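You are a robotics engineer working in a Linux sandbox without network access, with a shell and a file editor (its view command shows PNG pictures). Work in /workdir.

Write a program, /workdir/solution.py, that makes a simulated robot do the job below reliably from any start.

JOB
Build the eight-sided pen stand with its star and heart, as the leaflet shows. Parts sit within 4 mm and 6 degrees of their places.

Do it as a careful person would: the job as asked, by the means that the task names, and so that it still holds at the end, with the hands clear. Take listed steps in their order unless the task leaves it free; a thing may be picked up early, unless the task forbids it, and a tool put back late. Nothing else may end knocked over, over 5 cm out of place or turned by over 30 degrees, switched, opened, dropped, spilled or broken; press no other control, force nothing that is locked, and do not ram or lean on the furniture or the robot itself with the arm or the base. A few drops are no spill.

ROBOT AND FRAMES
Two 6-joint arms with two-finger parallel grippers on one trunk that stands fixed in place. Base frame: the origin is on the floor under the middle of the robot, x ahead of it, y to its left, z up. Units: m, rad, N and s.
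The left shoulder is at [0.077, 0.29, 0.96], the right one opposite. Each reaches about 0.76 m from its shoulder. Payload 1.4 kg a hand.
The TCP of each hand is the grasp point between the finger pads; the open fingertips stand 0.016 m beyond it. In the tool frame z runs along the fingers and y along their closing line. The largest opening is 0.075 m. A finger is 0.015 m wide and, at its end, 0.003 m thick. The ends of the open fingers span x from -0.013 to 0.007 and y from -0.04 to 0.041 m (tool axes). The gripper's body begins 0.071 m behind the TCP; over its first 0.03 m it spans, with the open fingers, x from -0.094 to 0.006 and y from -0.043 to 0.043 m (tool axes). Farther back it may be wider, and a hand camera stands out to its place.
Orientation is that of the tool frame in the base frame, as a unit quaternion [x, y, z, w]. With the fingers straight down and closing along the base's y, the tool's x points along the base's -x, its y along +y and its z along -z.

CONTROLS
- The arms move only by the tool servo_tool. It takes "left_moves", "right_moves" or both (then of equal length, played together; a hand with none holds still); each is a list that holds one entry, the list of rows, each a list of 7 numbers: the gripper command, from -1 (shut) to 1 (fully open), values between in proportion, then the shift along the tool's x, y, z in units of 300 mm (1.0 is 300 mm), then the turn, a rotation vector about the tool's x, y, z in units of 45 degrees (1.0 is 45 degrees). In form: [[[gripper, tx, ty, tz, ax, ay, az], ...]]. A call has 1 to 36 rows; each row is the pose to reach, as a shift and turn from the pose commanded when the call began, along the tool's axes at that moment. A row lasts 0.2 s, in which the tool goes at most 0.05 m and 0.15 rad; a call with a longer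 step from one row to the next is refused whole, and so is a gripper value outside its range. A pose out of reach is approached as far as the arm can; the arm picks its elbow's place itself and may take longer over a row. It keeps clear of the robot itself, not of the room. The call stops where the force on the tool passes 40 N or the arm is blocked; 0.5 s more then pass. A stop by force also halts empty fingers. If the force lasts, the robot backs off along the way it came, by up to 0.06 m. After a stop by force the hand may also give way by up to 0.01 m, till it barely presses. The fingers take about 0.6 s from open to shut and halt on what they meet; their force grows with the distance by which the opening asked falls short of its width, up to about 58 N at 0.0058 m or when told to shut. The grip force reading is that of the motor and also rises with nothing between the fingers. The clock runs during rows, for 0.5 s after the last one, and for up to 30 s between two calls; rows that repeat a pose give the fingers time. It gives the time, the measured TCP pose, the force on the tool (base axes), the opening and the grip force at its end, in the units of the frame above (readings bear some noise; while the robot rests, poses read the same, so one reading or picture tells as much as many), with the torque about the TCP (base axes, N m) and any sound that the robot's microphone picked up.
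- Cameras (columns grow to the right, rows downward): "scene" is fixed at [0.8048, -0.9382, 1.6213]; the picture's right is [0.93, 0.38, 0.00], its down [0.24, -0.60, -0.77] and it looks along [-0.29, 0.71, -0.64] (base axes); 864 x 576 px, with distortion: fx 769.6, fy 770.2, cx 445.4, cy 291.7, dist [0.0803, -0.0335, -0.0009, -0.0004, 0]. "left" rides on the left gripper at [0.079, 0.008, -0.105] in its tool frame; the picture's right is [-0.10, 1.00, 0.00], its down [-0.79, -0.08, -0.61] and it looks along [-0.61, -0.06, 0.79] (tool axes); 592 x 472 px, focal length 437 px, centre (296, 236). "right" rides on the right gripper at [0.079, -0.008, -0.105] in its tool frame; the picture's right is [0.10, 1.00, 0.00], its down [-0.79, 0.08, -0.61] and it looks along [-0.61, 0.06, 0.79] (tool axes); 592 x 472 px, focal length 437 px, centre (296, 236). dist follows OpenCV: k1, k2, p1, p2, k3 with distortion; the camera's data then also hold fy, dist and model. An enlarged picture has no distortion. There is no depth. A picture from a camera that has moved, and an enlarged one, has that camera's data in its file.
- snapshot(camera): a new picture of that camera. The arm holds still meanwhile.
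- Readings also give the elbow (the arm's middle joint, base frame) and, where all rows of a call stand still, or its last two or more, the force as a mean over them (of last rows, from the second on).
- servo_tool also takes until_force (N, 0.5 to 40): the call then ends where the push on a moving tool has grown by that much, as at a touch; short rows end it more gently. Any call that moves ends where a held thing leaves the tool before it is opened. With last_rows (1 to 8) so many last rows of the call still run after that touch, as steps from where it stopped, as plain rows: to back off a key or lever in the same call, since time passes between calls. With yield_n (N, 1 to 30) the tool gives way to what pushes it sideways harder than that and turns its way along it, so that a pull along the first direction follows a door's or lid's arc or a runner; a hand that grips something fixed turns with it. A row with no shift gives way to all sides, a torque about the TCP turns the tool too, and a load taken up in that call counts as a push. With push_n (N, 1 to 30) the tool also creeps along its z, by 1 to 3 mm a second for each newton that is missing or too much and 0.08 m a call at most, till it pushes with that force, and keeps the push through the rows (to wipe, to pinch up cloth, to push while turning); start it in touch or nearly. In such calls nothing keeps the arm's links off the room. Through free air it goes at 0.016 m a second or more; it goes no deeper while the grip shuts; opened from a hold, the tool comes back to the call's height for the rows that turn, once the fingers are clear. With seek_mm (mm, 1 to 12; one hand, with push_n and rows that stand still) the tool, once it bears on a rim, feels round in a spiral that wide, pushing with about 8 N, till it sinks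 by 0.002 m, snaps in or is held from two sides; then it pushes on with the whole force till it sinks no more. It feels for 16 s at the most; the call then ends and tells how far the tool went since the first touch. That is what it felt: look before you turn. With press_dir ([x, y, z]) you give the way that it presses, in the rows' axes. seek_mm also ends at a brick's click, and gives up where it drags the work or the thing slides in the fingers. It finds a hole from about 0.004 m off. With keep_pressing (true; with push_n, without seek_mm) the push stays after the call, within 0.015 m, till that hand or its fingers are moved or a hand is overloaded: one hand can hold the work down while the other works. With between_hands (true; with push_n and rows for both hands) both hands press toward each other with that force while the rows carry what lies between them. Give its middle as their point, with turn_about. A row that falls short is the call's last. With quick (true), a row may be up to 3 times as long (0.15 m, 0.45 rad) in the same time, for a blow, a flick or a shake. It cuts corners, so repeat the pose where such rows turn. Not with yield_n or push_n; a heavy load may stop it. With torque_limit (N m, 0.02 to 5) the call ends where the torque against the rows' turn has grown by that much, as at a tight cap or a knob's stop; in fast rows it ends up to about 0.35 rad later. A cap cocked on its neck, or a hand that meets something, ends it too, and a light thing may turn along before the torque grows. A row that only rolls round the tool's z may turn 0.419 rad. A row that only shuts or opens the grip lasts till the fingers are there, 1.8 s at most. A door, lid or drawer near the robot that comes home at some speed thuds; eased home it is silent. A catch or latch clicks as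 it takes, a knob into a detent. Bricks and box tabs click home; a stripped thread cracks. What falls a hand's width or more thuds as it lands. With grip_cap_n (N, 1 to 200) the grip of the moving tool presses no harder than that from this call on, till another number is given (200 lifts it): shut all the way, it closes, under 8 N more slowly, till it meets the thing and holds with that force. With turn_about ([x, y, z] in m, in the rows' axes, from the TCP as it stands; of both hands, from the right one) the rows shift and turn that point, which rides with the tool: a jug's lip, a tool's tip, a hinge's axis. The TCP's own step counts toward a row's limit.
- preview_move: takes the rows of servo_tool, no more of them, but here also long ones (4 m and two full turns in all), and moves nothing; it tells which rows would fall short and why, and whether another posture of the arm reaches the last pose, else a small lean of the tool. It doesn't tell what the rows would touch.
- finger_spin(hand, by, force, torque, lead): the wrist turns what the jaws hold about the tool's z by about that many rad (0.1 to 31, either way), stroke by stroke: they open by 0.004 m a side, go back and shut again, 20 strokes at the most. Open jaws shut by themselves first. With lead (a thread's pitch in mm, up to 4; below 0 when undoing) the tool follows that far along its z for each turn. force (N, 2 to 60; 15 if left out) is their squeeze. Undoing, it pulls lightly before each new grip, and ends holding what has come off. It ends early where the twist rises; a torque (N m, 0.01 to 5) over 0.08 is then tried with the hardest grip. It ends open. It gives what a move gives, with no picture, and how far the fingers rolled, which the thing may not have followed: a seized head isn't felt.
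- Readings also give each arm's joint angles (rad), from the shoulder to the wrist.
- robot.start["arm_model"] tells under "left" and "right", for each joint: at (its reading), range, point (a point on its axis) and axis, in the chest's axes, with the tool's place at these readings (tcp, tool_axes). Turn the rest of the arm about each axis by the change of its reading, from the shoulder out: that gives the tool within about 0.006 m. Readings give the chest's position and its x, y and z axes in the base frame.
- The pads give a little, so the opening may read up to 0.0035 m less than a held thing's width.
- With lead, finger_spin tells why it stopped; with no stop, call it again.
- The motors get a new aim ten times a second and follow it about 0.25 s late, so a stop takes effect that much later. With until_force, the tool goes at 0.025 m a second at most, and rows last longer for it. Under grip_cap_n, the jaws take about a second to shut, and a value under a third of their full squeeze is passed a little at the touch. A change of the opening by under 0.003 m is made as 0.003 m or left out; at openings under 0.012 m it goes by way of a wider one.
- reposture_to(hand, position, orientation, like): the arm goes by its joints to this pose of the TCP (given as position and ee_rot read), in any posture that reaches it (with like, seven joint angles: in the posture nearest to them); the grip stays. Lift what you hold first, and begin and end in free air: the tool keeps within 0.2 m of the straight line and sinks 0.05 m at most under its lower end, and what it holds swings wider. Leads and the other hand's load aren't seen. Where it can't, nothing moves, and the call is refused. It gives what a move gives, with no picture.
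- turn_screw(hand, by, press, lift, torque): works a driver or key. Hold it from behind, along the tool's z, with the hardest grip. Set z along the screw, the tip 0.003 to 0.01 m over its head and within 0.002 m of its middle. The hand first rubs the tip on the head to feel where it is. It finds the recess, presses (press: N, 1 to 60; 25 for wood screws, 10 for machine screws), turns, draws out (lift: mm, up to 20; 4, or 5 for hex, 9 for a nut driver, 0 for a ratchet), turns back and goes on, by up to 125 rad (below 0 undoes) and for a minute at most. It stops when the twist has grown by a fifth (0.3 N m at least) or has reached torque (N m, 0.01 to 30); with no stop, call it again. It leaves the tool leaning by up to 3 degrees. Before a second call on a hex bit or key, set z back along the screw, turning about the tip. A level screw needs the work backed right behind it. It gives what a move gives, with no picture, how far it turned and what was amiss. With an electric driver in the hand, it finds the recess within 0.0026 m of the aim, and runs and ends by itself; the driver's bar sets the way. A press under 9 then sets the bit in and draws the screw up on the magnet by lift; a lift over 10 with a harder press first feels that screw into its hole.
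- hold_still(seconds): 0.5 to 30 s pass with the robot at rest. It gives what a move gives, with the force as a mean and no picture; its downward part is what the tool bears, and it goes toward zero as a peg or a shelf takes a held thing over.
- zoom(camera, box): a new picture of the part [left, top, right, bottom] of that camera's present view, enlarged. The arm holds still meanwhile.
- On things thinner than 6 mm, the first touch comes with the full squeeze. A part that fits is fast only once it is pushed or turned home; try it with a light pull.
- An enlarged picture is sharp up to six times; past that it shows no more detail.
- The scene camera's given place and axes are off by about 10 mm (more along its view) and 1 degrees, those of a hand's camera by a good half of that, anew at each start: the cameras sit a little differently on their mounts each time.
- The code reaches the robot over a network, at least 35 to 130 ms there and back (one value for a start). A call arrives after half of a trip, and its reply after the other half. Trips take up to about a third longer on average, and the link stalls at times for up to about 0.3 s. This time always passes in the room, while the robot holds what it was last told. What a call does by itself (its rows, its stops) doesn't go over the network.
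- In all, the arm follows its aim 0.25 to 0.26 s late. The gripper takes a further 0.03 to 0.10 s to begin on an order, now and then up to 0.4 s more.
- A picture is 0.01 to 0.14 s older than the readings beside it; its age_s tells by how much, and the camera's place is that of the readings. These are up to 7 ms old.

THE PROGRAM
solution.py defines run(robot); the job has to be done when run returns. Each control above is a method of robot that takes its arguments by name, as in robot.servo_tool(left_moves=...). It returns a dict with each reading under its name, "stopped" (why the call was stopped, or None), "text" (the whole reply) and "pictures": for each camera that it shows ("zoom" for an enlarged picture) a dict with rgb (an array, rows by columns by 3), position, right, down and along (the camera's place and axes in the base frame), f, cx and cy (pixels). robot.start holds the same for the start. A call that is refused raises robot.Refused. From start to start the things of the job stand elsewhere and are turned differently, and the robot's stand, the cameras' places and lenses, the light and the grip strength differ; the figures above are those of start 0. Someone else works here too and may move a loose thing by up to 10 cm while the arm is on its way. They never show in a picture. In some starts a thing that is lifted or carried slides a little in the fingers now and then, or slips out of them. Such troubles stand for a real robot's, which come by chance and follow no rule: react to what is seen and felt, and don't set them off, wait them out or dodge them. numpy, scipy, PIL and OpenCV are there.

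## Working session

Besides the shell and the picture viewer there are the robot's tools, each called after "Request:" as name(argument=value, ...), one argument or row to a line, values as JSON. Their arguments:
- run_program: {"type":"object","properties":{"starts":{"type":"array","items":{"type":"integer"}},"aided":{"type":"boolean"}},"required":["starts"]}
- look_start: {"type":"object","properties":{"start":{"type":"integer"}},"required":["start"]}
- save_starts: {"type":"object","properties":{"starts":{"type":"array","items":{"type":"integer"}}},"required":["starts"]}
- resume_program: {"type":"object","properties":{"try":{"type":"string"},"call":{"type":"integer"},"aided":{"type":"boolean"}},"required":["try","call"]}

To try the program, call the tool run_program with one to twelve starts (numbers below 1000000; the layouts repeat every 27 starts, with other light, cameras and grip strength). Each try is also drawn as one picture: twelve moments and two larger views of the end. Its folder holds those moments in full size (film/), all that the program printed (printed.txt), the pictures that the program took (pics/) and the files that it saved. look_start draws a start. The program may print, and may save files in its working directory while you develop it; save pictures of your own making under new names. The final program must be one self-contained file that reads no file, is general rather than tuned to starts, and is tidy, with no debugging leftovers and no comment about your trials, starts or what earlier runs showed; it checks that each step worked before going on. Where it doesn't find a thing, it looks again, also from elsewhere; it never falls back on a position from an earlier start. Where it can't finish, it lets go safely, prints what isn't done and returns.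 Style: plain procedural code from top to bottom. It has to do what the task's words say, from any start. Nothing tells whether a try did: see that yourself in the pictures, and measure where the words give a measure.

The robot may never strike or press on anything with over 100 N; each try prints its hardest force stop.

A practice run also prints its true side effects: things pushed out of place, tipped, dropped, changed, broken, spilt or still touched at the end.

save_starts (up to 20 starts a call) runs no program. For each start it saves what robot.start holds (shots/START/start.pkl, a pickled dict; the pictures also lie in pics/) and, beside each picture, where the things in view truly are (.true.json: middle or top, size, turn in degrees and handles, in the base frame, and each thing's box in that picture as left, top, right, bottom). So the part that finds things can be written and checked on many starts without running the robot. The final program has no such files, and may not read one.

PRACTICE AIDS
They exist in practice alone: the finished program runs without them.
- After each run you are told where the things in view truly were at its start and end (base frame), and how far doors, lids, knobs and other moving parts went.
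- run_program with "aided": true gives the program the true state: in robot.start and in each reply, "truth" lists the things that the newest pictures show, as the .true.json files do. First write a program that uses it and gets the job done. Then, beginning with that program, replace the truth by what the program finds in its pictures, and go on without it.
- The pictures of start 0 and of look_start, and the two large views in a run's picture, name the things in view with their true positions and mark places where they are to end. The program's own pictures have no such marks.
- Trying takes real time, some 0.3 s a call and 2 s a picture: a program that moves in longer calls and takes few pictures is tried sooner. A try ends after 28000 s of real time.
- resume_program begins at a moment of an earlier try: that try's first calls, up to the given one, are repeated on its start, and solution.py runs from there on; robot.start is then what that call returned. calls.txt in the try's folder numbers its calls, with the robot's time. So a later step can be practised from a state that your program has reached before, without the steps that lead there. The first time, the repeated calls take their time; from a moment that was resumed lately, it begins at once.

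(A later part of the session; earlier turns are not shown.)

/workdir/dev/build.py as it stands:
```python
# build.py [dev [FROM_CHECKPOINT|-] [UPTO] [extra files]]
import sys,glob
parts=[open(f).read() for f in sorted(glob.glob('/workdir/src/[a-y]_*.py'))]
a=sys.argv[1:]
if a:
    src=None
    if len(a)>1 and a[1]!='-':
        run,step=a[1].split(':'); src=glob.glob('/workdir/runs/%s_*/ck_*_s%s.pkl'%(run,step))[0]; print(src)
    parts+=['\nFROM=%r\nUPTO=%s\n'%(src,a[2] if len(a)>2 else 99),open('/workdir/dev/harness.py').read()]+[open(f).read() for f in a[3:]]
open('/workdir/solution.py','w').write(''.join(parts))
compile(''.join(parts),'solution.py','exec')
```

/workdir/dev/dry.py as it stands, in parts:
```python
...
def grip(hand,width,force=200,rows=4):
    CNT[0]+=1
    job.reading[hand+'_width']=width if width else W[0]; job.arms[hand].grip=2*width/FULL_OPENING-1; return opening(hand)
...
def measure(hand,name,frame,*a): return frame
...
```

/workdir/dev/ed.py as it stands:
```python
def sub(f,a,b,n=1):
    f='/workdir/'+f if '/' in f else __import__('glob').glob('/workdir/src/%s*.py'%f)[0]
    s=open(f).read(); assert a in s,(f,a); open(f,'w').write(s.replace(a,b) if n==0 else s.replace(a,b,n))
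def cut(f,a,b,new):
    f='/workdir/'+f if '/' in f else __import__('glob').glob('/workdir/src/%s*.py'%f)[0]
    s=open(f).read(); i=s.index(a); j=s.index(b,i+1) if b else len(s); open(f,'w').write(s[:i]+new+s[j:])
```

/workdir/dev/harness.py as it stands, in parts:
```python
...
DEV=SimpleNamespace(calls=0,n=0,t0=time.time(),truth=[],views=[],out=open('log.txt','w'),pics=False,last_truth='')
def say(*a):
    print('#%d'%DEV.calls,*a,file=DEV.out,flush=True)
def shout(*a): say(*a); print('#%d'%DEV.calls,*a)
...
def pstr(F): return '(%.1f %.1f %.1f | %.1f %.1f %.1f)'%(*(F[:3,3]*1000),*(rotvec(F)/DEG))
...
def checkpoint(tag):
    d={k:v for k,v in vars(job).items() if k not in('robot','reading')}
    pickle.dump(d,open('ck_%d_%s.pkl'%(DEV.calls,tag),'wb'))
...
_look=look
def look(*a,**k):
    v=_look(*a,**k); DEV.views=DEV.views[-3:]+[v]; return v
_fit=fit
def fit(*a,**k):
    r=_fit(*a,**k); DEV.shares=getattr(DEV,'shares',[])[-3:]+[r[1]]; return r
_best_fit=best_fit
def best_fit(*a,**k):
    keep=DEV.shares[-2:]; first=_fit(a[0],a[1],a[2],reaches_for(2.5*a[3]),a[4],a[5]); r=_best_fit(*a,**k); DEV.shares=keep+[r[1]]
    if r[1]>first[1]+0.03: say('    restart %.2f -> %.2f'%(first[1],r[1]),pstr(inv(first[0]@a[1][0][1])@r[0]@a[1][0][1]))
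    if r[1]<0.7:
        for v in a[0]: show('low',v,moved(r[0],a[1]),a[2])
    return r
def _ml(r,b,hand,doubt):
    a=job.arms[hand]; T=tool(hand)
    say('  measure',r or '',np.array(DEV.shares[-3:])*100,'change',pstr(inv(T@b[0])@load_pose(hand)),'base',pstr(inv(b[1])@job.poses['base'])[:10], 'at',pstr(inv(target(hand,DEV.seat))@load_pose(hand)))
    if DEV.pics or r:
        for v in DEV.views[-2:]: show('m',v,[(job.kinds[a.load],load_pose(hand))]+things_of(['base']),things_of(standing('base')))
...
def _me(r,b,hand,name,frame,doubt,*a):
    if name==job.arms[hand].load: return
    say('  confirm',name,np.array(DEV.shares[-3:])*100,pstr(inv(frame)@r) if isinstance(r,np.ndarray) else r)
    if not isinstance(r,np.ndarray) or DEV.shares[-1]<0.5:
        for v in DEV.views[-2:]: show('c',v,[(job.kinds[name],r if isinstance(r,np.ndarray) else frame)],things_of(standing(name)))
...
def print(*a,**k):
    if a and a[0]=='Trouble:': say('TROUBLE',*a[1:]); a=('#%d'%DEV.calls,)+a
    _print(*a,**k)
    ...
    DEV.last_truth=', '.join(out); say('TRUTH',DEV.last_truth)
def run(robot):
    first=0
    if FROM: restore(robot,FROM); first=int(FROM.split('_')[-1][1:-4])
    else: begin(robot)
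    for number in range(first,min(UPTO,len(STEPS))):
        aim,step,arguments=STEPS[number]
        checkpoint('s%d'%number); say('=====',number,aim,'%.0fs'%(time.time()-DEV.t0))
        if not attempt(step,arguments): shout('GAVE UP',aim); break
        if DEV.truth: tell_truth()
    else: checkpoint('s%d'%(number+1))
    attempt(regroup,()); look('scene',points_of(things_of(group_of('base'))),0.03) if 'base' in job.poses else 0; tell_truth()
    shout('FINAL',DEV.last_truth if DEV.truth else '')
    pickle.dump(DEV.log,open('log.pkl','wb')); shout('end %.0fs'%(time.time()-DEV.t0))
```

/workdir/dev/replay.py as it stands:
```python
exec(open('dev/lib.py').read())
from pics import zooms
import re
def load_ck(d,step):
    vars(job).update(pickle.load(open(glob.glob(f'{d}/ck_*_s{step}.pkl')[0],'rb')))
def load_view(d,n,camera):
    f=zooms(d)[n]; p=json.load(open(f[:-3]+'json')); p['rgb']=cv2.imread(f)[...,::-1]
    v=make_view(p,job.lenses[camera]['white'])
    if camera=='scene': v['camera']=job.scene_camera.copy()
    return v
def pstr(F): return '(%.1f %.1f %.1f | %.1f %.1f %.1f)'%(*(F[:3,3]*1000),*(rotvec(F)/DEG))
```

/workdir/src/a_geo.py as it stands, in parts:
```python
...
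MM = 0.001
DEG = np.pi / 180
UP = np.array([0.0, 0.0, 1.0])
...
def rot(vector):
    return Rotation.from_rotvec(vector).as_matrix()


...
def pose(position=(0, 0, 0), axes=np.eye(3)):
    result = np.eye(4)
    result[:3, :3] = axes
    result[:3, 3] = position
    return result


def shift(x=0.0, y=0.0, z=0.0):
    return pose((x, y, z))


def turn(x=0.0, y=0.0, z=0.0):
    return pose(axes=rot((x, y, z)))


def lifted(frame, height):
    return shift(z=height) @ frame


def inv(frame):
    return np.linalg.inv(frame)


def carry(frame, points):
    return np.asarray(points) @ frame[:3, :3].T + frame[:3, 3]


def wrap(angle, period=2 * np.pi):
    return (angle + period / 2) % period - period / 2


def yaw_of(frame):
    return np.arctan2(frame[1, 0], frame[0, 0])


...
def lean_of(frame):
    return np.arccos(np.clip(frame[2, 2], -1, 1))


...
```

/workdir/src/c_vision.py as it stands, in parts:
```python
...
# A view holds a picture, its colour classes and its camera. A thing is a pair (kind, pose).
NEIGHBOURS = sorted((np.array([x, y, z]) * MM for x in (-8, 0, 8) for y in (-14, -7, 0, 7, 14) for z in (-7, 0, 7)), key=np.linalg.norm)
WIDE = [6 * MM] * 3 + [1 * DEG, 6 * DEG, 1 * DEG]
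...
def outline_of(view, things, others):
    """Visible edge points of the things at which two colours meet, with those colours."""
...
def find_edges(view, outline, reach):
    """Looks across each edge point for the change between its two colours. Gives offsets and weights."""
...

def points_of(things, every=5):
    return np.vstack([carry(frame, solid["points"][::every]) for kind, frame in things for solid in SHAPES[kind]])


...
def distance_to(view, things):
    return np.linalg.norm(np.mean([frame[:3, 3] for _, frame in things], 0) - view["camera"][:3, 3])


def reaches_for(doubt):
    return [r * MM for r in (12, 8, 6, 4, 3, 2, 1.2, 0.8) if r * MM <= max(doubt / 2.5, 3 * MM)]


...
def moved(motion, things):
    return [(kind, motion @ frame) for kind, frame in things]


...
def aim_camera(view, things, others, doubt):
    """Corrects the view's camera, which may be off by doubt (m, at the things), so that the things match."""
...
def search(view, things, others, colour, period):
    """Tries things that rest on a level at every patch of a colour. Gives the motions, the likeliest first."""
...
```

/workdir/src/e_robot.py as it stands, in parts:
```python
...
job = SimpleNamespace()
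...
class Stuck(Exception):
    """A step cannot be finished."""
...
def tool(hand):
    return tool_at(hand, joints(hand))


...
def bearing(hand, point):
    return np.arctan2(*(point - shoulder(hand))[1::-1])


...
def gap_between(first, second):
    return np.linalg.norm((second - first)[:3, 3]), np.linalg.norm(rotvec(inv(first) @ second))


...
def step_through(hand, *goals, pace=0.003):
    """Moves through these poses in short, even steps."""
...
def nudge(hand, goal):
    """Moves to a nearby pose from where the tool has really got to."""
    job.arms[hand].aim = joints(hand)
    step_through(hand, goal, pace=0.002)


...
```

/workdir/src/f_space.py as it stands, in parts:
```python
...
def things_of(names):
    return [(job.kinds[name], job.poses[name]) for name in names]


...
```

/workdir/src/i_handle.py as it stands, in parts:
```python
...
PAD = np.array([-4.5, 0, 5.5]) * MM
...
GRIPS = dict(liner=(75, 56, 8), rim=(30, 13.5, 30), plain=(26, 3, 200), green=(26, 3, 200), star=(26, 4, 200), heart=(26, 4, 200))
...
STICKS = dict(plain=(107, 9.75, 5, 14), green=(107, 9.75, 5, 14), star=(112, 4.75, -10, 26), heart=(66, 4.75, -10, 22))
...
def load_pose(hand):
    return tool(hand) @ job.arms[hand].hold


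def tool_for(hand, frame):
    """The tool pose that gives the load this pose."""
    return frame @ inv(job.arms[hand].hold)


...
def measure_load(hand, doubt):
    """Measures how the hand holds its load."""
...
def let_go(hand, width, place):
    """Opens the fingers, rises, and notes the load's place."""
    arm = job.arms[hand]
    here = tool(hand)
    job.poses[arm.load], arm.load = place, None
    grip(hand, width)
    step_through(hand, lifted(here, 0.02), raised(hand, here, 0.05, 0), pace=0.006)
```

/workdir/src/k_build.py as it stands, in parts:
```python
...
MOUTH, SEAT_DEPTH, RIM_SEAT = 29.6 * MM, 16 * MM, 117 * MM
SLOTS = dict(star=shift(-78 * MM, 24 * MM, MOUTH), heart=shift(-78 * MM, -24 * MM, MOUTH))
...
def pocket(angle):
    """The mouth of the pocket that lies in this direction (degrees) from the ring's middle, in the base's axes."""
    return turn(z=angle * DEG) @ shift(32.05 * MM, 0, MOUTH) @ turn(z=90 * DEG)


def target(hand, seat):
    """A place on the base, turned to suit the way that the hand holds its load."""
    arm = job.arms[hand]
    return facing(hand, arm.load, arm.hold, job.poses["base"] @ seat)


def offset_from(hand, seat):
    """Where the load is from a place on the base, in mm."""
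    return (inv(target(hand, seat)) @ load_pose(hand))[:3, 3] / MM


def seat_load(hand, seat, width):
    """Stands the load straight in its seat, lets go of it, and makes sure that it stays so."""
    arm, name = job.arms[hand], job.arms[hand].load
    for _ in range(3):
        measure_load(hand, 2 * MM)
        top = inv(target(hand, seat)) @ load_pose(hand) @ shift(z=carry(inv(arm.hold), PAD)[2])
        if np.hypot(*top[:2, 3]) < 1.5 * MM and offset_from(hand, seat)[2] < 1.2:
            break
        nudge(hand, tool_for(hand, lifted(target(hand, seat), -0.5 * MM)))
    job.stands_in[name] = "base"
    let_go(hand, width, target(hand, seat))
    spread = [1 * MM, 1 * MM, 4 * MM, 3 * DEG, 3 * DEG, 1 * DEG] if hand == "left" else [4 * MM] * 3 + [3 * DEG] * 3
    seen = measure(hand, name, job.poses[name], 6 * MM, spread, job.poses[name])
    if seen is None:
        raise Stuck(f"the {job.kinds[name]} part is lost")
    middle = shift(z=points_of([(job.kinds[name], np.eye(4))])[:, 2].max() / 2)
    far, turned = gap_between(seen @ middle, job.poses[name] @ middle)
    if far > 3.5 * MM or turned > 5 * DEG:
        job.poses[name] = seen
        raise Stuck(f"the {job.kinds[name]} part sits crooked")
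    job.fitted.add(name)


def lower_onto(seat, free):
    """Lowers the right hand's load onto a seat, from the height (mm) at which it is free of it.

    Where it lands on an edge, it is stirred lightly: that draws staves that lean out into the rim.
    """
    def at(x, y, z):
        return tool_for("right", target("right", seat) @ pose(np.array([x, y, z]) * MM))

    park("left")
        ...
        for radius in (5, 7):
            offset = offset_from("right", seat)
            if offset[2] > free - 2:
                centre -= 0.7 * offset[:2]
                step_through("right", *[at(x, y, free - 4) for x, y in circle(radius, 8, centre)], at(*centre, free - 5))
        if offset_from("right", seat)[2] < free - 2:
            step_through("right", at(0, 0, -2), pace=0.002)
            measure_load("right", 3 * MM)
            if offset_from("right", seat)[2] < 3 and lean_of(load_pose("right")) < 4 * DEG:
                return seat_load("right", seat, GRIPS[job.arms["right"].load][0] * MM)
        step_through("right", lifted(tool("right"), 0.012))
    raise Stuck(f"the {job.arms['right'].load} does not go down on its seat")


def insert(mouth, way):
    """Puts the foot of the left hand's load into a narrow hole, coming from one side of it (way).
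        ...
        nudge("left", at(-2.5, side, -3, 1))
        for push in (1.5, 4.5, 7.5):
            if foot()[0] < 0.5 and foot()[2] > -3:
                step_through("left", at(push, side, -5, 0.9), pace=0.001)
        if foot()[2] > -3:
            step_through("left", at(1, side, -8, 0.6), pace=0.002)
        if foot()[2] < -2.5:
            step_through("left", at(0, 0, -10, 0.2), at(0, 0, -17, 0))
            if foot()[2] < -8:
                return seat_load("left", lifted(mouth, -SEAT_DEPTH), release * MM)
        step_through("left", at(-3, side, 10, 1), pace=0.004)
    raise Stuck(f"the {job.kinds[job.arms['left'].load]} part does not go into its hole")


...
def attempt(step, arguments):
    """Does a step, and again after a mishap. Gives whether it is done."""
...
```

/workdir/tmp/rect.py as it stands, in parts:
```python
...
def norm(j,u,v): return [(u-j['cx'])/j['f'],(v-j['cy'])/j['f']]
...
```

```bash
cd /workdir && cat > tmp/e.py <<'E'
import sys; sys.path.insert(0,'dev')
from ed import *
cut('c_','def best_fit(','def points_of(','''def agreement(views, things, others):
    """How many edge points of the things match the views, less half of those that don't."""
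    matches = [find_edges(view, outline, max(MM * view["f"] / distance_to(view, things), 1.5))[1] > 0.1
               for view in views for outline in [outline_of(view, things, others)] if len(outline[0])]
    return sum(match.sum() - 0.5 * (~match).sum() for match in matches)


def best_fit(views, things, others, doubt, spread, pivot):
    """As fit; where the doubt is wide and the match poor, it is tried from places round about as well."""
    best = fit(views, things, others, reaches_for(2.5 * doubt), spread, pivot)
    if doubt < 4 * MM or best[1] > 0.9:
        return best
    to_beat = 1.15 * agreement(views, moved(best[0], things), others) + 12
    for offset in NEIGHBOURS:
        step = pose(things[0][1][:3, :3] @ offset)
        motion, share = fit(views, moved(step, things), others, reaches_for(0.02), np.maximum(spread, WIDE), step @ pivot)
        merit = agreement(views, moved(motion @ step, things), others)
        if merit > to_beat:
            best, to_beat = (motion @ step, share), merit
    return best


''')
cut('c_','NEIGHBOURS =','WIDE =','''
NEIGHBOURS = np.array([(x, y, 0) for x in (0, -8, 8) for y in (0, -6, 6, -12, 12)]) * MM
''')
cut('k_','def seat_load(','def lower_onto(','''def slouch(name, seat):
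    """Measures a part that was let go in its seat. Gives its pose, and how far (m) its middle lies from its place."""
    hand = "left" if job.kinds[name] in STICKS else "right"
    spread = [1 * MM, 1 * MM, 2 * MM, 3 * DEG, 3 * DEG, 1 * DEG] if hand == "left" else [4 * MM] * 3 + [3 * DEG] * 3
    seen = measure(hand, name, seat, 6 * MM, spread, seat)
    if seen is None:
        return None, np.inf
    middle = shift(z=points_of([(job.kinds[name], np.eye(4))])[:, 2].max() / 2)
    return seen, gap_between(seen @ middle, seat @ middle)[0] + max(lean_of(seen) - 5 * DEG, 0)


def centre_load(hand, seat):
    """Stands the load straight on the floor of its seat. Gives whether it is in that seat."""
    arm = job.arms[hand]
    for number in range(3):
        measure_load(hand, 2 * MM)
        foot = offset_from(hand, seat)
        top = inv(target(hand, seat)) @ load_pose(hand) @ shift(z=carry(inv(arm.hold), PAD)[2])
        if number == 2 or np.hypot(*foot[:2]) > 3.5 or (np.hypot(*top[:2, 3]) < 1.2 * MM and foot[2] < 1.5):
            return np.hypot(*foot[:2]) <= 3.5 and foot[2] < 6
        nudge(hand, tool_for(hand, lifted(target(hand, seat), -0.5 * MM)))


def seat_load(hand, seat, width):
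    """Lets go of the load in its seat and makes sure that it stays there. Gives False if it is not in the seat yet.

    An ornament that sags to one side as the fingers open is taken and straightened again.
    """
    arm, name = job.arms[hand], job.arms[hand].load
    for again in (True, True, False):
        if not centre_load(hand, seat):
            return False
        if name not in SLOTS or not again:
            break
        grip(hand, width)
        if slouch(name, target(hand, seat))[1] < 2 * MM:
            break
        grip(hand, 0)
    job.stands_in[name] = "base"
    let_go(hand, width, target(hand, seat))
    seen, far = slouch(name, job.poses[name])
    if seen is None:
        raise Stuck(f"the {job.kinds[name]} part is lost")
    if far > 3.9 * MM:
        job.poses[name] = seen
        raise Stuck(f"the {job.kinds[name]} part sits crooked")
    job.fitted.add(name)
    return True


''')
sub('k_','''            if offset_from("right", seat)[2] < 3 and lean_of(load_pose("right")) < 4 * DEG:
                return seat_load("right", seat, GRIPS[job.arms["right"].load][0] * MM)''','''            if offset_from("right", seat)[2] < 3 and seat_load("right", seat, GRIPS[job.arms["right"].load][0] * MM):
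                return''')
sub('k_','''            if foot()[2] < -8:
                return seat_load("left", lifted(mouth, -SEAT_DEPTH), release * MM)
''','''            if foot()[2] < -8 and seat_load("left", lifted(mouth, -SEAT_DEPTH), release * MM):
                return
            step_through("left", lifted(tool("left"), (2 - foot()[2]) * MM))
''')
cut('dev/harness.py','_best_fit=best_fit','def _ml(','''_best_fit=best_fit; DEV.dump=[]
NAMES=dict(plain='plain stave',green='green stave',star='card star',heart='card heart',liner='card liner',rim='eight-sided rim')
def true_error(kind,F):
    base=[t for t in DEV.truth if t['name']=='pen stand base']; same=[t for t in DEV.truth if t['name']==NAMES[kind]]
    if not base or not same: return None
    B=pose(base[0]['centre'])@turn(z=base[0]['yaw']*DEG)@shift(0.026,0,-base[0]['size'][2]/2)
    mid=carry(F,(0,0,np.ptp(points_of([(kind,np.eye(4))],1)[:,2])/2))
    return min((carry(job.poses['base']@inv(B),t['centre']) for t in same),key=lambda p:np.linalg.norm(p-mid)),mid
def best_fit(*a,**k):
    keep=DEV.shares[-2:]; first=_fit(a[0],a[1],a[2],reaches_for(2.5*a[3]),a[4],a[5]); r=_best_fit(*a,**k); DEV.shares=keep+[r[1]]
    kind,F=a[1][0]; e=true_error(kind,r[0]@F); DEV.err=(F[:3,:3].T@(e[1]-e[0])/MM) if e else None
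    DEV.dump.append(dict(n=DEV.calls,step=DEV.step,views=[(v['n'],v['name'],v['camera'].copy()) for v in a[0]],args=a[1:],true=e and e[0],result=r))
    if r[1]!=first[1]: say('    restart %.2f -> %.2f'%(first[1],r[1]),pstr(inv(first[0]@F)@r[0]@F))
    return r
''')
sub('dev/harness.py',"v=_look(*a,**k);","v=_look(*a,**k); v['n']=DEV.calls; v['name']=a[0];")
sub('dev/harness.py',"'base',pstr(inv(b[1])@job.poses['base'])[:10], ","'err',DEV.err,")
sub('dev/harness.py',"if isinstance(r,np.ndarray) else r)","if isinstance(r,np.ndarray) else r,'err',DEV.err)")
sub('dev/harness.py',"    if name==job.arms[hand].load: return\n","    if name==job.arms[hand].load and job.arms[hand].grip==-1: return\n")
sub('dev/harness.py',"checkpoint('s%d'%number);","DEV.step=number; checkpoint('s%d'%number);")
sub('dev/harness.py',"    pickle.dump(DEV.log,open('log.pkl','wb'));","    pickle.dump(DEV.dump,open('dump.pkl','wb')); pickle.dump(DEV.log,open('log.pkl','wb'));")
sub('dev/harness.py',"        if not attempt(step,arguments): shout('GAVE UP',aim); break","""        try:
            if not attempt(step,arguments): shout('GAVE UP',aim); break
        except Exception: shout('CRASH',traceback.format_exc()[-300:]); break""")
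sub('dev/harness.py',"shout('FINAL',DEV.last_truth if DEV.truth else '')","shout('FINAL',verdict())")
sub('dev/harness.py',"def run(robot):","""def verdict():
    if not DEV.truth: return ''
    bad=[]; items=DEV.last_truth.split(', ')
    for it in items:
        n,r,a,z,t=it.split(); r,a,z,t=(float(x[1:]) for x in (r,a,z,t)); p=r*np.array([np.cos(a*DEG),np.sin(a*DEG)])
        want,zz={'cali':((0,0),30),'eiri':((0,0),117),'cast':((-78,24),14),'cahe':((-78,-24),14)}.get(n,(None,14))
        if want is None: b=round((a-45*(n=='grst'))/90)*90+45*(n=='grst'); want=31.5*np.array([np.cos(b*DEG),np.sin(b*DEG)])
        if np.linalg.norm(p-want)>2.5 or abs(z-zz)>1 or t>2: bad.append(it)
    return '%d parts; off: %s'%(len(items),bad)
def run(robot):""")
E
python3 tmp/e.py; python3 dev/build.py dev; python3 dev/dry.py 5 | cut -c1-150
cat > tmp/c.py <<'E'
exec(open('dev/replay.py').read())
d='runs/023_start6'; load_ck(d,4)
name='stave 2'; tgt=job.poses['base']@pocket(-90-job.turns[0]-180)
if abs(wrap(yaw_of(tgt)-bearing('left',tgt[:3,3])))>np.pi/2: tgt=tgt@turn(z=np.pi)
F=tgt@pose(np.array([-10.1,-17.3,17.1])*MM,rot(np.array([2,5.2,.6])*DEG))
vs=[load_view(d,133,'scene'),load_view(d,134,'right')]
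oth=things_of([n for n in job.poses if n!=name])
aim_camera(vs[1],things_of(['base']),[t for t in oth if t[0]!='base'],0.03),aim_camera(vs[1],things_of(['base']),[t for t in oth if t[0]!='base'],0.008)
G=F@shift(0.007); t0=time.time()
m,s=best_fit(vs,[('plain',G)],oth,0.008,[0.008]*3+[0.016,0.13,0.016],G@shift(z=0.107)); print(pstr(inv(F)@m@G),s,time.time()-t0,agreement(vs,[('plain',F)],oth),agreement(vs,[('plain',m@G)],oth))
E
python3 tmp/c.py
```

```text
5 y-20 ASIDE rim:55/14 base:40/0|line:45/0|s1:50/-5|s2:50/-10|s2:35/-62 s4:50/1|s7:50/-16|s7:35/29e s0:50/1|s3:50/-15|s7:35/71 s5:55/-5|s6:55/-11|rim:
(-0.5 -10.1 -3.7 | -0.2 0.0 -0.6) 0.9832402234636871 0.8904695510864258 73.5 180.5
```

Request:
run_program(
  starts=[6,19,30,36,38,39,40,41,42,43],
  aided=true,
)

```text
start 6: the program ran to its end; ended at 971 s after 610 calls; force stops 0; side effects: none; picture: runs/025_start6/film.png
truly, at the start (base frame, m): pen stand base middle [0.562, -0.216, 0.76], turned 131.0 degrees; card liner middle [0.61, -0.093, 0.776], turned -158.0 degrees; eight-sided rim middle [0.743, -0.221, 0.749], turned 50.0 degrees; card star middle [0.515, 0.139, 0.814], turned -47.0 degrees; card heart middle [0.555, 0.094, 0.784], turned -47.0 degrees; plain stave middle [0.38, 0.007, 0.803], turned -47.0 degrees; green stave middle [0.413, 0.038, 0.803], turned -47.0 degrees; plain stave middle [0.45, -0.001, 0.803], turned -47.0 degrees; green stave middle [0.417, -0.033, 0.803], turned -47.0 degrees; plain stave middle [0.484, 0.031, 0.803], turned -47.0 degrees; green stave middle [0.447, 0.07, 0.803], turned -47.0 degrees; plain stave middle [0.48, 0.101, 0.803], turned -47.0 degrees; green stave middle [0.517, 0.062, 0.803], turned -47.0 degrees; stave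 holder middle [0.463, 0.048, 0.75], turned -47.0 degrees; pen stand leaflet middle [0.734, 0.111, 0.873], turned -45.0 degrees
truly, at the end (base frame, m): pen stand base middle [0.524, -0.091, 0.76], turned 12.0 degrees; card liner middle [0.549, -0.085, 0.806], turned 69.0 degrees; eight-sided rim middle [0.55, -0.086, 0.866], turned 56.0 degrees; card star middle [0.469, -0.081, 0.822], turned 12.0 degrees; card heart middle [0.479, -0.125, 0.792], turned 11.0 degrees; plain stave middle [0.579, -0.08, 0.811], turned -78.0 degrees; green stave middle [0.567, -0.059, 0.811], turned -34.0 degrees; plain stave middle [0.556, -0.115, 0.811], turned -168.0 degrees; green stave middle [0.575, -0.102, 0.811], turned -123.0 degrees; plain stave middle [0.544, -0.055, 0.811], turned -169.0 degrees; green stave middle [0.533, -0.112, 0.811], turned -34.0 degrees; plain stave middle [0.519, -0.092, 0.811], turned -78.0 degrees; green stave middle [0.524, -0.068, 0.811], turned -123.0 degrees; stave holder middle [0.46, 0.051, 0.75], turned -46.0 degrees
#610 FINAL 12 parts; off: ['cast r81 a165 z14 t3']
#610 end 1196s

start 19: the program ran to its end; ended at 640 s after 382 calls; force stops 0; side effects: none; picture: runs/025_start19/film.png
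truly, at the start (base frame, m): pen stand base middle [0.492, -0.098, 0.76], turned 46.0 degrees; card liner middle [0.673, -0.318, 0.776], turned -142.0 degrees; eight-sided rim middle [0.555, -0.214, 0.749], turned 75.0 degrees; card star middle [0.448, 0.136, 0.814], turned -42.0 degrees; card heart middle [0.491, 0.095, 0.784], turned -42.0 degrees; plain stave middle [0.324, -0.007, 0.803], turned -42.0 degrees; green stave middle [0.354, 0.028, 0.803], turned -42.0 degrees; plain stave middle [0.395, -0.008, 0.803], turned -42.0 degrees; green stave middle [0.364, -0.043, 0.803], turned -42.0 degrees; plain stave middle [0.425, 0.026, 0.803], turned -42.0 degrees; green stave middle [0.385, 0.062, 0.803], turned -42.0 degrees; plain stave middle [0.416, 0.096, 0.803], turned -42.0 degrees; green stave middle [0.456, 0.06, 0.803], turned -42.0 degrees; stave holder middle [0.403, 0.042, 0.75], turned -42.0 degrees
truly, at the end (base frame, m): pen stand base middle [0.482, -0.086, 0.76], turned 8.0 degrees; card liner middle [0.507, -0.083, 0.806], turned -157.0 degrees; eight-sided rim middle [0.562, -0.232, 0.749], turned 43.0 degrees; card star middle [0.448, 0.138, 0.814], turned -42.0 degrees; card heart middle [0.49, 0.095, 0.784], turned -42.0 degrees; plain stave middle [0.512, -0.114, 0.811], turned -173.0 degrees; green stave middle [0.548, 0.041, 0.742], turned -5.0 degrees; plain stave middle [0.541, -0.078, 0.811], turned -82.0 degrees; green stave middle [0.535, -0.103, 0.811], turned -127.0 degrees; plain stave middle [0.475, -0.087, 0.811], turned -82.0 degrees; green stave middle [0.384, 0.063, 0.803], turned -42.0 degrees; plain stave middle [0.504, -0.049, 0.811], turned -172.0 degrees; green stave middle [0.481, -0.063, 0.811], turned -127.0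 degrees; stave holder middle [0.402, 0.043, 0.75], turned -42.0 degrees
#275 Trouble: the green part is not where the left hand should hold it
#370 STOP stopped in row 28 (left hand): the held thing left the tool; the commanded pose is now the measured one
#370 Trouble: the left arm was stopped: stopped in row 28 (left hand): the held thing left the tool; the commanded pose is now the measured one
#379 CRASH     ~^^^^^^^^
  File "solution.py", line 881, in find
    for guess in search(look("scene"), things_of(names), things_of(standing(*names)), KEY_COLOUR[name], PERIOD[name])[:3]:
                                                                                      ~~~~~~~~~~^^^^^^
KeyError: 'stave 5'

#382 FINAL 7 parts; off: ['plst r34 a-0 z14 t3', 'grst r34 a-45 z14 t3', 'plst r33 a-180 z14 t3', 'plst r34 a88 z14 t3', 'grst r33 a136 z14 t3']
#382 end 775s

start 30: the program ran to its end; ended at 849 s after 500 calls; force stops 0; side effects: none; picture: runs/025_start30/film.png
truly, at the start (base frame, m): pen stand base middle [0.534, -0.013, 0.76], turned 27.0 degrees; card liner middle [0.685, -0.08, 0.776], turned 29.0 degrees; eight-sided rim middle [0.618, -0.198, 0.749], turned 109.0 degrees; card star middle [0.459, 0.18, 0.814], turned -44.0 degrees; card heart middle [0.501, 0.137, 0.784], turned -44.0 degrees; plain stave middle [0.33, 0.042, 0.803], turned -44.0 degrees; green stave middle [0.362, 0.075, 0.803], turned -44.0 degrees; plain stave middle [0.401, 0.038, 0.803], turned -44.0 degrees; green stave middle [0.369, 0.005, 0.803], turned -44.0 degrees; plain stave middle [0.432, 0.071, 0.803], turned -44.0 degrees; green stave middle [0.394, 0.109, 0.803], turned -44.0 degrees; plain stave middle [0.425, 0.142, 0.803], turned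 -44.0 degrees; green stave middle [0.464, 0.104, 0.803], turned -44.0 degrees; stave holder middle [0.411, 0.088, 0.75], turned -44.0 degrees; pen stand leaflet middle [0.738, 0.132, 0.873], turned -49.0 degrees
truly, at the end (base frame, m): pen stand base middle [0.501, -0.026, 0.76], turned 12.0 degrees; card liner middle [0.527, -0.021, 0.806], turned 4.0 degrees; eight-sided rim middle [0.526, -0.021, 0.866], turned 101.0 degrees; card star middle [0.446, -0.016, 0.822], turned 12.0 degrees; card heart middle [0.455, -0.06, 0.792], turned 11.0 degrees; plain stave middle [0.533, -0.052, 0.811], turned -169.0 degrees; green stave middle [0.544, 0.005, 0.811], turned -33.0 degrees; plain stave middle [0.557, -0.015, 0.811], turned -78.0 degrees; green stave middle [0.553, -0.039, 0.811], turned -123.0 degrees; plain stave middle [0.496, -0.028, 0.811], turned -78.0 degrees; green stave middle [0.51, -0.047, 0.811], turned -33.0 degrees; plain stave middle [0.52, 0.009, 0.811], turned -169.0 degrees; green stave middle [0.5, -0.004, 0.811], turned -123.0 degrees; stave holder middle [0.41, 0.089, 0.75], turned -44.0 degrees; pen stand leaflet middle [0.738, 0.132, 0.873], turned -49.0 degrees
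#500 FINAL 12 parts; off: ['cast r81 a165 z14 t3']
#500 end 1036s

start 36: the program ran to its end; ended at 760 s after 464 calls; force stops 0; side effects: none; picture: runs/025_start36/film.png
truly, at the start (base frame, m): pen stand base middle [0.637, 0.027, 0.76], turned 40.0 degrees; card liner middle [0.511, -0.076, 0.776], turned 21.0 degrees; eight-sided rim middle [0.734, -0.084, 0.749], turned 47.0 degrees; card star middle [0.525, 0.209, 0.814], turned -37.0 degrees; card heart middle [0.571, 0.172, 0.784], turned -37.0 degrees; plain stave middle [0.414, 0.056, 0.803], turned -37.0 degrees; green stave middle [0.441, 0.093, 0.803], turned -37.0 degrees; plain stave middle [0.484, 0.061, 0.803], turned -37.0 degrees; green stave middle [0.457, 0.024, 0.803], turned -37.0 degrees; plain stave middle [0.512, 0.097, 0.803], turned -37.0 degrees; green stave middle [0.469, 0.13, 0.803], turned -37.0 degrees; plain stave middle [0.496, 0.167, 0.803], turned -37.0 degrees; green stave middle [0.54, 0.134, 0.803], turned -37.0 degrees; stave holder middle [0.489, 0.111, 0.75], turned -37.0 degrees
truly, at the end (base frame, m): pen stand base middle [0.578, -0.019, 0.76], turned 16.0 degrees; card liner middle [0.603, -0.011, 0.806], turned -17.0 degrees; eight-sided rim middle [0.734, -0.084, 0.749], turned 47.0 degrees; card star middle [0.525, 0.211, 0.814], turned -37.0 degrees; card heart middle [0.571, 0.172, 0.784], turned -37.0 degrees; plain stave middle [0.611, -0.043, 0.811], turned -164.0 degrees; green stave middle [0.618, 0.015, 0.811], turned -29.0 degrees; plain stave middle [0.635, -0.003, 0.811], turned -74.0 degrees; green stave middle [0.63, -0.028, 0.811], turned -119.0 degrees; plain stave middle [0.57, -0.021, 0.811], turned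 -74.0 degrees; green stave middle [0.588, -0.039, 0.811], turned -29.0 degrees; plain stave middle [0.593, 0.02, 0.811], turned -164.0 degrees; green stave middle [0.573, 0.004, 0.811], turned -119.0 degrees; stave holder middle [0.488, 0.112, 0.75], turned -37.0 degrees
#449 Trouble: the right hand cannot reach the rim part
#453 Trouble: the right hand cannot reach the rim part
#457 Trouble: the right hand cannot reach the rim part
#461 Trouble: the right hand cannot reach the rim part
#461 GAVE UP the rim is on
#464 FINAL 9 parts; off: ['plst r33 a-1 z14 t3', 'plst r34 a180 z14 t3', 'grst r34 a136 z14 t3']
#464 end 941s

start 38: the program ran to its end; ended at 1059 s after 711 calls; force stops 0; side effects: ps stave1 is still touched; picture: runs/025_start38/film.png
truly, at the start (base frame, m): pen stand base middle [0.605, -0.089, 0.76], turned -48.0 degrees; card liner middle [0.557, -0.192, 0.776], turned -28.0 degrees; eight-sided rim middle [0.685, -0.311, 0.749], turned 63.0 degrees; card star middle [0.5, 0.095, 0.814], turned -43.0 degrees; card heart middle [0.542, 0.053, 0.784], turned -43.0 degrees; plain stave middle [0.373, -0.046, 0.803], turned -43.0 degrees; green stave middle [0.405, -0.012, 0.803], turned -43.0 degrees; plain stave middle [0.444, -0.049, 0.803], turned -43.0 degrees; green stave middle [0.413, -0.083, 0.803], turned -43.0 degrees; plain stave middle [0.475, -0.015, 0.803], turned -43.0 degrees; green stave middle [0.436, 0.022, 0.803], turned -43.0 degrees; plain stave middle [0.467, 0.055, 0.803], turned -43.0 degrees; green stave middle [0.507, 0.019, 0.803], turned -43.0 degrees; stave holder middle [0.454, 0.001, 0.75], turned -43.0 degrees
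truly, at the end (base frame, m): pen stand base middle [0.528, -0.125, 0.76], turned 5.0 degrees; card liner middle [0.554, -0.123, 0.806], turned -61.0 degrees; eight-sided rim middle [0.685, -0.311, 0.749], turned 63.0 degrees; card star middle [0.5, 0.099, 0.814], turned -43.0 degrees; card heart middle [0.541, 0.055, 0.784], turned -43.0 degrees; plain stave middle [0.557, -0.156, 0.811], turned -175.0 degrees; green stave middle [0.31, 0.265, 0.963], turned -58.0 degrees; plain stave middle [0.584, -0.12, 0.811], turned -84.0 degrees; green stave middle [0.58, -0.144, 0.811], turned -130.0 degrees; plain stave middle [0.521, -0.125, 0.811], turned -85.0 degrees; green stave middle [0.435, 0.026, 0.803], turned -43.0 degrees; plain stave middle [0.551, -0.091, 0.811], turned -175.0 degrees; green stave middle [0.528, -0.101, 0.811], turned -130.0 degrees; stave holder middle [0.451, 0.004, 0.75], turned -43.0 degrees
#392 Trouble: the green part is not where the left hand should hold it
#510 Trouble: the green part does not go into its hole
#597 Trouble: the green part does not go into its hole
#706 Trouble: the green part does not go into its hole
#706 GAVE UP stave 7 is in
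#711 FINAL 7 parts; off: ['plst r33 a-90 z14 t3', 'grst r34 a-44 z14 t3', 'plst r33 a179 z14 t3', 'grst r34 a135 z14 t3']
#711 end 1528s

start 39: the program ran to its end; ended at 881 s after 507 calls; force stops 0; side effects: ps stave4 on the floor; ps rim is still touched; picture: runs/025_start39/film.png
truly, at the start (base frame, m): pen stand base middle [0.467, -0.109, 0.76], turned -135.0 degrees; card liner middle [0.583, -0.016, 0.776], turned 145.0 degrees; eight-sided rim middle [0.723, -0.273, 0.749], turned -109.0 degrees; card star middle [0.45, 0.111, 0.814], turned -42.0 degrees; card heart middle [0.493, 0.069, 0.784], turned -42.0 degrees; plain stave middle [0.325, -0.032, 0.803], turned -42.0 degrees; green stave middle [0.356, 0.003, 0.803], turned -42.0 degrees; plain stave middle [0.396, -0.033, 0.803], turned -42.0 degrees; green stave middle [0.365, -0.068, 0.803], turned -42.0 degrees; plain stave middle [0.427, 0.001, 0.803], turned -42.0 degrees; green stave middle [0.387, 0.037, 0.803], turned -42.0 degrees; plain stave middle [0.418, 0.071, 0.803], turned -42.0 degrees; green stave middle [0.458, 0.035, 0.803], turned -42.0 degrees; stave holder middle [0.405, 0.017, 0.75], turned -42.0 degrees; pen stand leaflet middle [0.723, 0.098, 0.873], turned -50.0 degrees
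truly, at the end (base frame, m): pen stand base middle [0.504, -0.093, 0.76], turned 5.0 degrees; card liner middle [0.53, -0.092, 0.806], turned 7.0 degrees; eight-sided rim middle [0.336, -0.373, 1.007], turned -26.0 degrees; card star middle [0.45, 0.113, 0.814], turned -42.0 degrees; card heart middle [0.492, 0.07, 0.784], turned -42.0 degrees; plain stave middle [0.563, -0.088, 0.811], turned -85.0 degrees; green stave middle [0.55, -0.067, 0.811], turned -40.0 degrees; plain stave middle [0.532, -0.122, 0.811], turned -175.0 degrees; green stave middle [0.553, -0.111, 0.811], turned -130.0 degrees; plain stave middle [0.366, -0.338, 0.002], turned 149.0 degrees; green stave middle [0.508, -0.116, 0.811], turned -40.0 degrees; plain stave middle [0.498, -0.093, 0.811], turned -85.0 degrees; green stave middle [0.505, -0.071, 0.811], turned -130.0 degrees; stave holder middle [0.404, 0.018, 0.75], turned -42.0 degrees
#468 Trouble: the rim part sits crooked
#486 Trouble: the rim part is not where the right hand should hold it
#494 Trouble: the rim part is not where the right hand should hold it
#502 Trouble: the rim part is not where the right hand should hold it
#502 GAVE UP the rim is on
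#507 FINAL 8 parts; off: ['plst r33 a-0 z14 t3']
#507 end 1041s

start 40: the program ran to its end; ended at 868 s after 519 calls; force stops 0; side effects: none; picture: runs/025_start40/film.png
truly, at the start (base frame, m): pen stand base middle [0.579, -0.052, 0.76], turned -151.0 degrees; card liner middle [0.43, -0.108, 0.776], turned 67.0 degrees; eight-sided rim middle [0.675, -0.249, 0.749], turned 118.0 degrees; card star middle [0.448, 0.126, 0.814], turned -41.0 degrees; card heart middle [0.492, 0.085, 0.784], turned -41.0 degrees; plain stave middle [0.326, -0.018, 0.803], turned -41.0 degrees; green stave middle [0.357, 0.016, 0.803], turned -41.0 degrees; plain stave middle [0.397, -0.019, 0.803], turned -41.0 degrees; green stave middle [0.367, -0.054, 0.803], turned -41.0 degrees; plain stave middle [0.427, 0.015, 0.803], turned -41.0 degrees; green stave middle [0.387, 0.051, 0.803], turned -41.0 degrees; plain stave middle [0.417, 0.086, 0.803], turned -41.0 degrees; green stave middle [0.458, 0.05, 0.803], turned -41.0 degrees; stave holder middle [0.405, 0.031, 0.75], turned -41.0 degrees
truly, at the end (base frame, m): pen stand base middle [0.509, -0.076, 0.76], turned 10.0 degrees; card liner middle [0.535, -0.072, 0.806], turned -67.0 degrees; eight-sided rim middle [0.535, -0.073, 0.866], turned 101.0 degrees; card star middle [0.454, -0.065, 0.822], turned 10.0 degrees; card heart middle [0.463, -0.11, 0.792], turned 10.0 degrees; plain stave middle [0.565, -0.067, 0.811], turned -80.0 degrees; green stave middle [0.552, -0.047, 0.811], turned -34.0 degrees; plain stave middle [0.541, -0.103, 0.811], turned -169.0 degrees; green stave middle [0.56, -0.089, 0.811], turned -124.0 degrees; plain stave middle [0.529, -0.042, 0.811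], turned -169.0 degrees; green stave middle [0.518, -0.098, 0.811], turned -35.0 degrees; plain stave middle [0.504, -0.078, 0.811], turned -80.0 degrees; green stave middle [0.509, -0.054, 0.811], turned -124.0 degrees; stave holder middle [0.404, 0.032, 0.75], turned -41.0 degrees; pen stand leaflet middle [0.717, 0.109, 0.873], turned -46.0 degrees
#519 FINAL 12 parts; off: ['cast r81 a165 z14 t3']
#519 end 1050s

start 41: the program ran to its end; ended at 1083 s after 703 calls; force stops 0; side effects: none; picture: runs/025_start41/film.png
truly, at the start (base frame, m): pen stand base middle [0.595, -0.086, 0.76], turned 99.0 degrees; card liner middle [0.55, -0.28, 0.776], turned 51.0 degrees; eight-sided rim middle [0.689, -0.273, 0.749], turned 88.0 degrees; card star middle [0.485, 0.162, 0.814], turned -36.0 degrees; card heart middle [0.533, 0.125, 0.784], turned -36.0 degrees; plain stave middle [0.376, 0.008, 0.803], turned -36.0 degrees; green stave middle [0.403, 0.046, 0.803], turned -36.0 degrees; plain stave middle [0.447, 0.014, 0.803], turned -36.0 degrees; green stave middle [0.42, -0.024, 0.803], turned -36.0 degrees; plain stave middle [0.474, 0.051, 0.803], turned -36.0 degrees; green stave middle [0.431, 0.083, 0.803], turned -36.0 degrees; plain stave middle [0.458, 0.12, 0.803], turned -36.0 degrees; green stave middle [0.501, 0.088, 0.803], turned -36.0 degrees; stave holder middle [0.451, 0.064, 0.75], turned -36.0 degrees; pen stand leaflet middle [0.734, 0.111, 0.873], turned -45.0 degrees
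truly, at the end (base frame, m): pen stand base middle [0.541, -0.061, 0.76], turned 13.0 degrees; card liner middle [0.567, -0.055, 0.806], turned -51.0 degrees; eight-sided rim middle [0.567, -0.056, 0.866], turned 103.0 degrees; card star middle [0.485, -0.049, 0.822], turned 13.0 degrees; card heart middle [0.496, -0.097, 0.792], turned 13.0 degrees; plain stave middle [0.597, -0.048, 0.811], turned -76.0 degrees; green stave middle [0.583, -0.029, 0.811], turned -32.0 degrees; plain stave middle [0.573, -0.086, 0.811], turned -168.0 degrees; green stave middle [0.593, -0.072, 0.811], turned -122.0 degrees; plain stave middle [0.559, -0.025, 0.811], turned -167.0 degrees; green stave middle [0.55, -0.081, 0.811], turned -32.0 degrees; plain stave middle [0.535, -0.062, 0.811], turned -77.0 degrees; green stave middle [0.54, -0.039, 0.811], turned -122.0 degrees; stave holder middle [0.45, 0.065, 0.75], turned -36.0 degrees
#497 Trouble: the star part is not where the left hand should hold it
#616 Trouble: the star part does not go into its hole
#703 FINAL 12 parts; off: ['cahe r82 a-162 z14 t3']
#703 end 1462s

start 42: the program ran to its end; ended at 975 s after 595 calls; force stops 0; side effects: none; picture: runs/025_start42/film.png
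truly, at the start (base frame, m): pen stand base middle [0.694, -0.094, 0.76], turned -36.0 degrees; card liner middle [0.67, -0.232, 0.776], turned -125.0 degrees; eight-sided rim middle [0.549, -0.133, 0.749], turned -31.0 degrees; card star middle [0.506, 0.165, 0.814], turned -41.0 degrees; card heart middle [0.55, 0.124, 0.784], turned -41.0 degrees; plain stave middle [0.386, 0.019, 0.803], turned -41.0 degrees; green stave middle [0.416, 0.054, 0.803], turned -41.0 degrees; plain stave middle [0.457, 0.019, 0.803], turned -41.0 degrees; green stave middle [0.427, -0.016, 0.803], turned -41.0 degrees; plain stave middle [0.486, 0.054, 0.803], turned -41.0 degrees; green stave middle [0.445, 0.089, 0.803], turned -41.0 degrees; plain stave middle [0.475, 0.124, 0.803], turned -41.0 degrees; green stave middle [0.516, 0.089, 0.803], turned -41.0 degrees; stave holder middle [0.464, 0.069, 0.75], turned -41.0 degrees
truly, at the end (base frame, m): pen stand base middle [0.537, -0.061, 0.76], turned 13.0 degrees; card liner middle [0.563, -0.056, 0.806], turned -142.0 degrees; eight-sided rim middle [0.563, -0.054, 0.866], turned -32.0 degrees; card star middle [0.481, -0.049, 0.822], turned 13.0 degrees; card heart middle [0.492, -0.097, 0.792], turned 13.0 degrees; plain stave middle [0.57, -0.085, 0.811], turned -167.0 degrees; green stave middle [0.579, -0.029, 0.811], turned -32.0 degrees; plain stave middle [0.593, -0.048, 0.811], turned -77.0 degrees; green stave middle [0.589, -0.072, 0.811], turned -122.0 degrees; plain stave middle [0.532, -0.062, 0.811], turned -77.0 degrees; green stave middle [0.547, -0.082, 0.811], turned -32.0 degrees; plain stave middle [0.555, -0.025, 0.811], turned -167.0 degrees; green stave middle [0.536, -0.038, 0.811], turned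 -122.0 degrees; stave holder middle [0.462, 0.071, 0.75], turned -40.0 degrees
#387 Trouble: the green part is not where the left hand should hold it
#595 FINAL 12 parts; off: []
#595 end 1213s

start 43: the program ran to its end; ended at 954 s after 628 calls; force stops 0; side effects: ps stave1 is still touched; picture: runs/025_start43/film.png
truly, at the start (base frame, m): pen stand base middle [0.568, -0.029, 0.76], turned -41.0 degrees; card liner middle [0.512, -0.161, 0.776], turned 66.0 degrees; eight-sided rim middle [0.628, -0.238, 0.749], turned -119.0 degrees; card star middle [0.439, 0.107, 0.814], turned -44.0 degrees; card heart middle [0.481, 0.064, 0.784], turned -44.0 degrees; plain stave middle [0.31, -0.031, 0.803], turned -44.0 degrees; green stave middle [0.342, 0.002, 0.803], turned -44.0 degrees; plain stave middle [0.381, -0.035, 0.803], turned -44.0 degrees; green stave middle [0.349, -0.069, 0.803], turned -44.0 degrees; plain stave middle [0.413, -0.002, 0.803], turned -44.0 degrees; green stave middle [0.374, 0.035, 0.803], turned -44.0 degrees; plain stave middle [0.406, 0.068, 0.803], turned -44.0 degrees; green stave middle [0.445, 0.031, 0.803], turned -44.0 degrees; stave holder middle [0.392, 0.015, 0.75], turned -44.0 degrees; pen stand leaflet middle [0.725, 0.109, 0.873], turned -42.0 degrees
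truly, at the end (base frame, m): pen stand base middle [0.492, -0.09, 0.76], turned 8.0 degrees; card liner middle [0.517, -0.087, 0.806], turned 42.0 degrees; eight-sided rim middle [0.628, -0.238, 0.749], turned -119.0 degrees; card star middle [0.438, 0.112, 0.814], turned -44.0 degrees; card heart middle [0.481, 0.065, 0.784], turned -44.0 degrees; plain stave middle [0.522, -0.118, 0.811], turned -172.0 degrees; green stave middle [0.314, 0.233, 0.959], turned -57.0 degrees; plain stave middle [0.548, -0.083, 0.811], turned -82.0 degrees; green stave middle [0.545, -0.107, 0.811], turned -127.0 degrees; plain stave middle [0.485, -0.091, 0.811], turned -82.0 degrees; green stave middle [0.374, 0.036, 0.803], turned -44.0 degrees; plain stave middle [0.513, -0.056, 0.811], turned -172.0 degrees; green stave middle [0.491, -0.067, 0.811], turned -127.0 degrees; stave holder middle [0.391, 0.015, 0.75], turned -44.0 degrees; pen stand leaflet middle [0.725, 0.109, 0.873], turned -42.0 degrees
#62 Trouble: the base is not where it was
#373 Trouble: the green part is not where the left hand should hold it
#401 Trouble: the green part is not where the left hand should hold it
#518 Trouble: the green part does not go into its hole
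#623 Trouble: the green part does not go into its hole
#623 GAVE UP stave 7 is in
#628 FINAL 7 parts; off: ['grst r34 a-45 z14 t3', 'plst r33 a-180 z14 t3', 'grst r33 a136 z14 t3']
#628 end 1319s
```

```bash
cd /workdir && cat > dev/errs.py <<'E'
import sys,re,glob,collections,numpy as np
np.set_printoptions(precision=1,suppress=True,linewidth=200)
S=collections.defaultdict(list)
for r in sorted(glob.glob('runs/%s_*'%sys.argv[1])):
    step=0; k=0
    for l in open(r+'/log.txt'):
        if '=====' in l: step=int(l.split()[2]); k=0
        m=re.search(r'err \[(.*?)\]',l)
        if '  measure' in l and m:
            if k<8: S[step,min(k,1)].append([float(x) for x in m.group(1).split()])
            k+=1
for step in range(2,14):
    print(step,*['%s n%d med %s max %s'%(('first','later')[f],len(S[step,f]),np.median(np.abs(S[step,f]),0),np.abs(S[step,f]).max(0)) for f in (0,1) if S[step,f]],sep=' | ')
E
python3 dev/errs.py 025; awk '/===== 9/,/#400/' runs/025_start43/log.txt | sed -n '/pinch stave . .*width 0.003/,$p' | grep -v offset | cut -c1-160 | tail -12
```

```text
2 | first n10 med [0.4 0.2 0.8] max [0.7 0.6 1.1] | later n33 med [0.4 0.2 0.6] max [0.8 1.  1.1]
3 | first n10 med [0.5 0.2 0.5] max [1.5 1.  1. ] | later n32 med [0.5 0.4 0.7] max [1.1 1.  2.7]
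4 | first n10 med [0.2 0.3 1.1] max [0.9 1.1 4.6] | later n33 med [0.4 0.3 1. ] max [1.2 0.8 2.8]
5 | first n10 med [0.3 0.4 0.8] max [1.1 0.8 2.3] | later n41 med [0.4 0.3 1.2] max [1.3 1.6 4. ]
6 | first n10 med [0.5 0.5 0.9] max [0.9 1.2 1.3] | later n28 med [0.3 0.4 0.7] max [1.3 1.  1.3]
7 | first n10 med [0.3 0.4 0.5] max [1.2 1.  1.1] | later n38 med [0.3 0.6 0.5] max [1.2 2.6 2.2]
8 | first n10 med [0.2 0.4 1.2] max [1.  0.7 2.4] | later n28 med [0.3 0.4 0.7] max [0.6 0.9 1.5]
9 | first n9 med [0.3 0.2 0.4] max [1.3 0.5 2.1] | later n46 med [0.6 0.4 0.8] max [1.3 3.1 2.3]
10 | first n7 med [0.7 0.1 1. ] max [0.9 1.2 1.7] | later n30 med [0.3 0.2 0.6] max [1.2 0.9 1.7]
11 | first n6 med [0.4 0.2 1. ] max [1.2 0.8 1.2] | later n36 med [0.4 0.4 1.1] max [ 2.5  2.9 14.2]
12 | first n5 med [0.3 0.5 1.2] max [0.7 1.  1.4] | later n27 med [0.5 0.5 1.6] max [1.1 2.1 2.3]
13 | first n5 med [0.3 0.6 0.5] max [1.2 1.3 1.2] | later n22 med [0.5 0.5 0.8] max [1.1 1.7 2.3]
#594   measure  [93.8 96.9 78.4] change (2.7 0.3 -0.1 | 0.1 -1.7 0.0) err [ 0.1  0.6 -0.2] at (2.6 3.6 12.9 | -1.8 2.6 -0.1)
#597   measure  [94.5 96.5 88.2] change (-0.3 -0.4 -0.0 | 0.0 -0.0 0.0) err [0.1 0.5 1.3] at (-0.0 1.4 15.5 | -2.0 4.3 0.0)
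#600   measure  [94.1 96.2 84.4] change (0.2 -0.9 0.0 | 0.0 0.1 0.0) err [ 0.5  0.3 -0.2] at (-4.2 1.0 10.1 | -1.9 5.2 0.1)
#608   measure  [94.5 96.3 81.4] change (-0.2 0.7 0.0 | 0.0 0.1 0.0) err [0.1 0.4 1.1] at (-1.4 -0.5 11.4 | -1.7 4.7 -0.1)
#611   measure  [94.7 97.  81. ] change (0.3 -0.4 -0.0 | 0.0 -0.1 0.0) err [ 0.  -0.3  0.7] at (-1.4 -1.4 9.9 | -1.9 4.6 -0.3)
#619   measure  [95.  95.4 71.6] change (-0.2 0.6 0.0 | -0.0 0.1 0.0) err [-0.2 -0.2  0.5] at (-2.2 0.9 9.8 | -1.9 4.8 -0.3)
#623 TROUBLE the green part does not go into its hole
#623 GAVE UP stave 7 is in
#623 REGROUP
#628 TRUTH cali r1 a-148 z30 t0, plst r32 a-90 z14 t0, plst r30 a-2 z14 t2, grst r34 a-45 z14 t3, plst r33 a-180 z14 t3, plst r31 a91 z14 t0, grst r33 a136 z14 
#628 FINAL 7 parts; off: ['grst r34 a-45 z14 t3', 'plst r33 a-180 z14 t3', 'grst r33 a136 z14 t3']
#628 end 1319s
```

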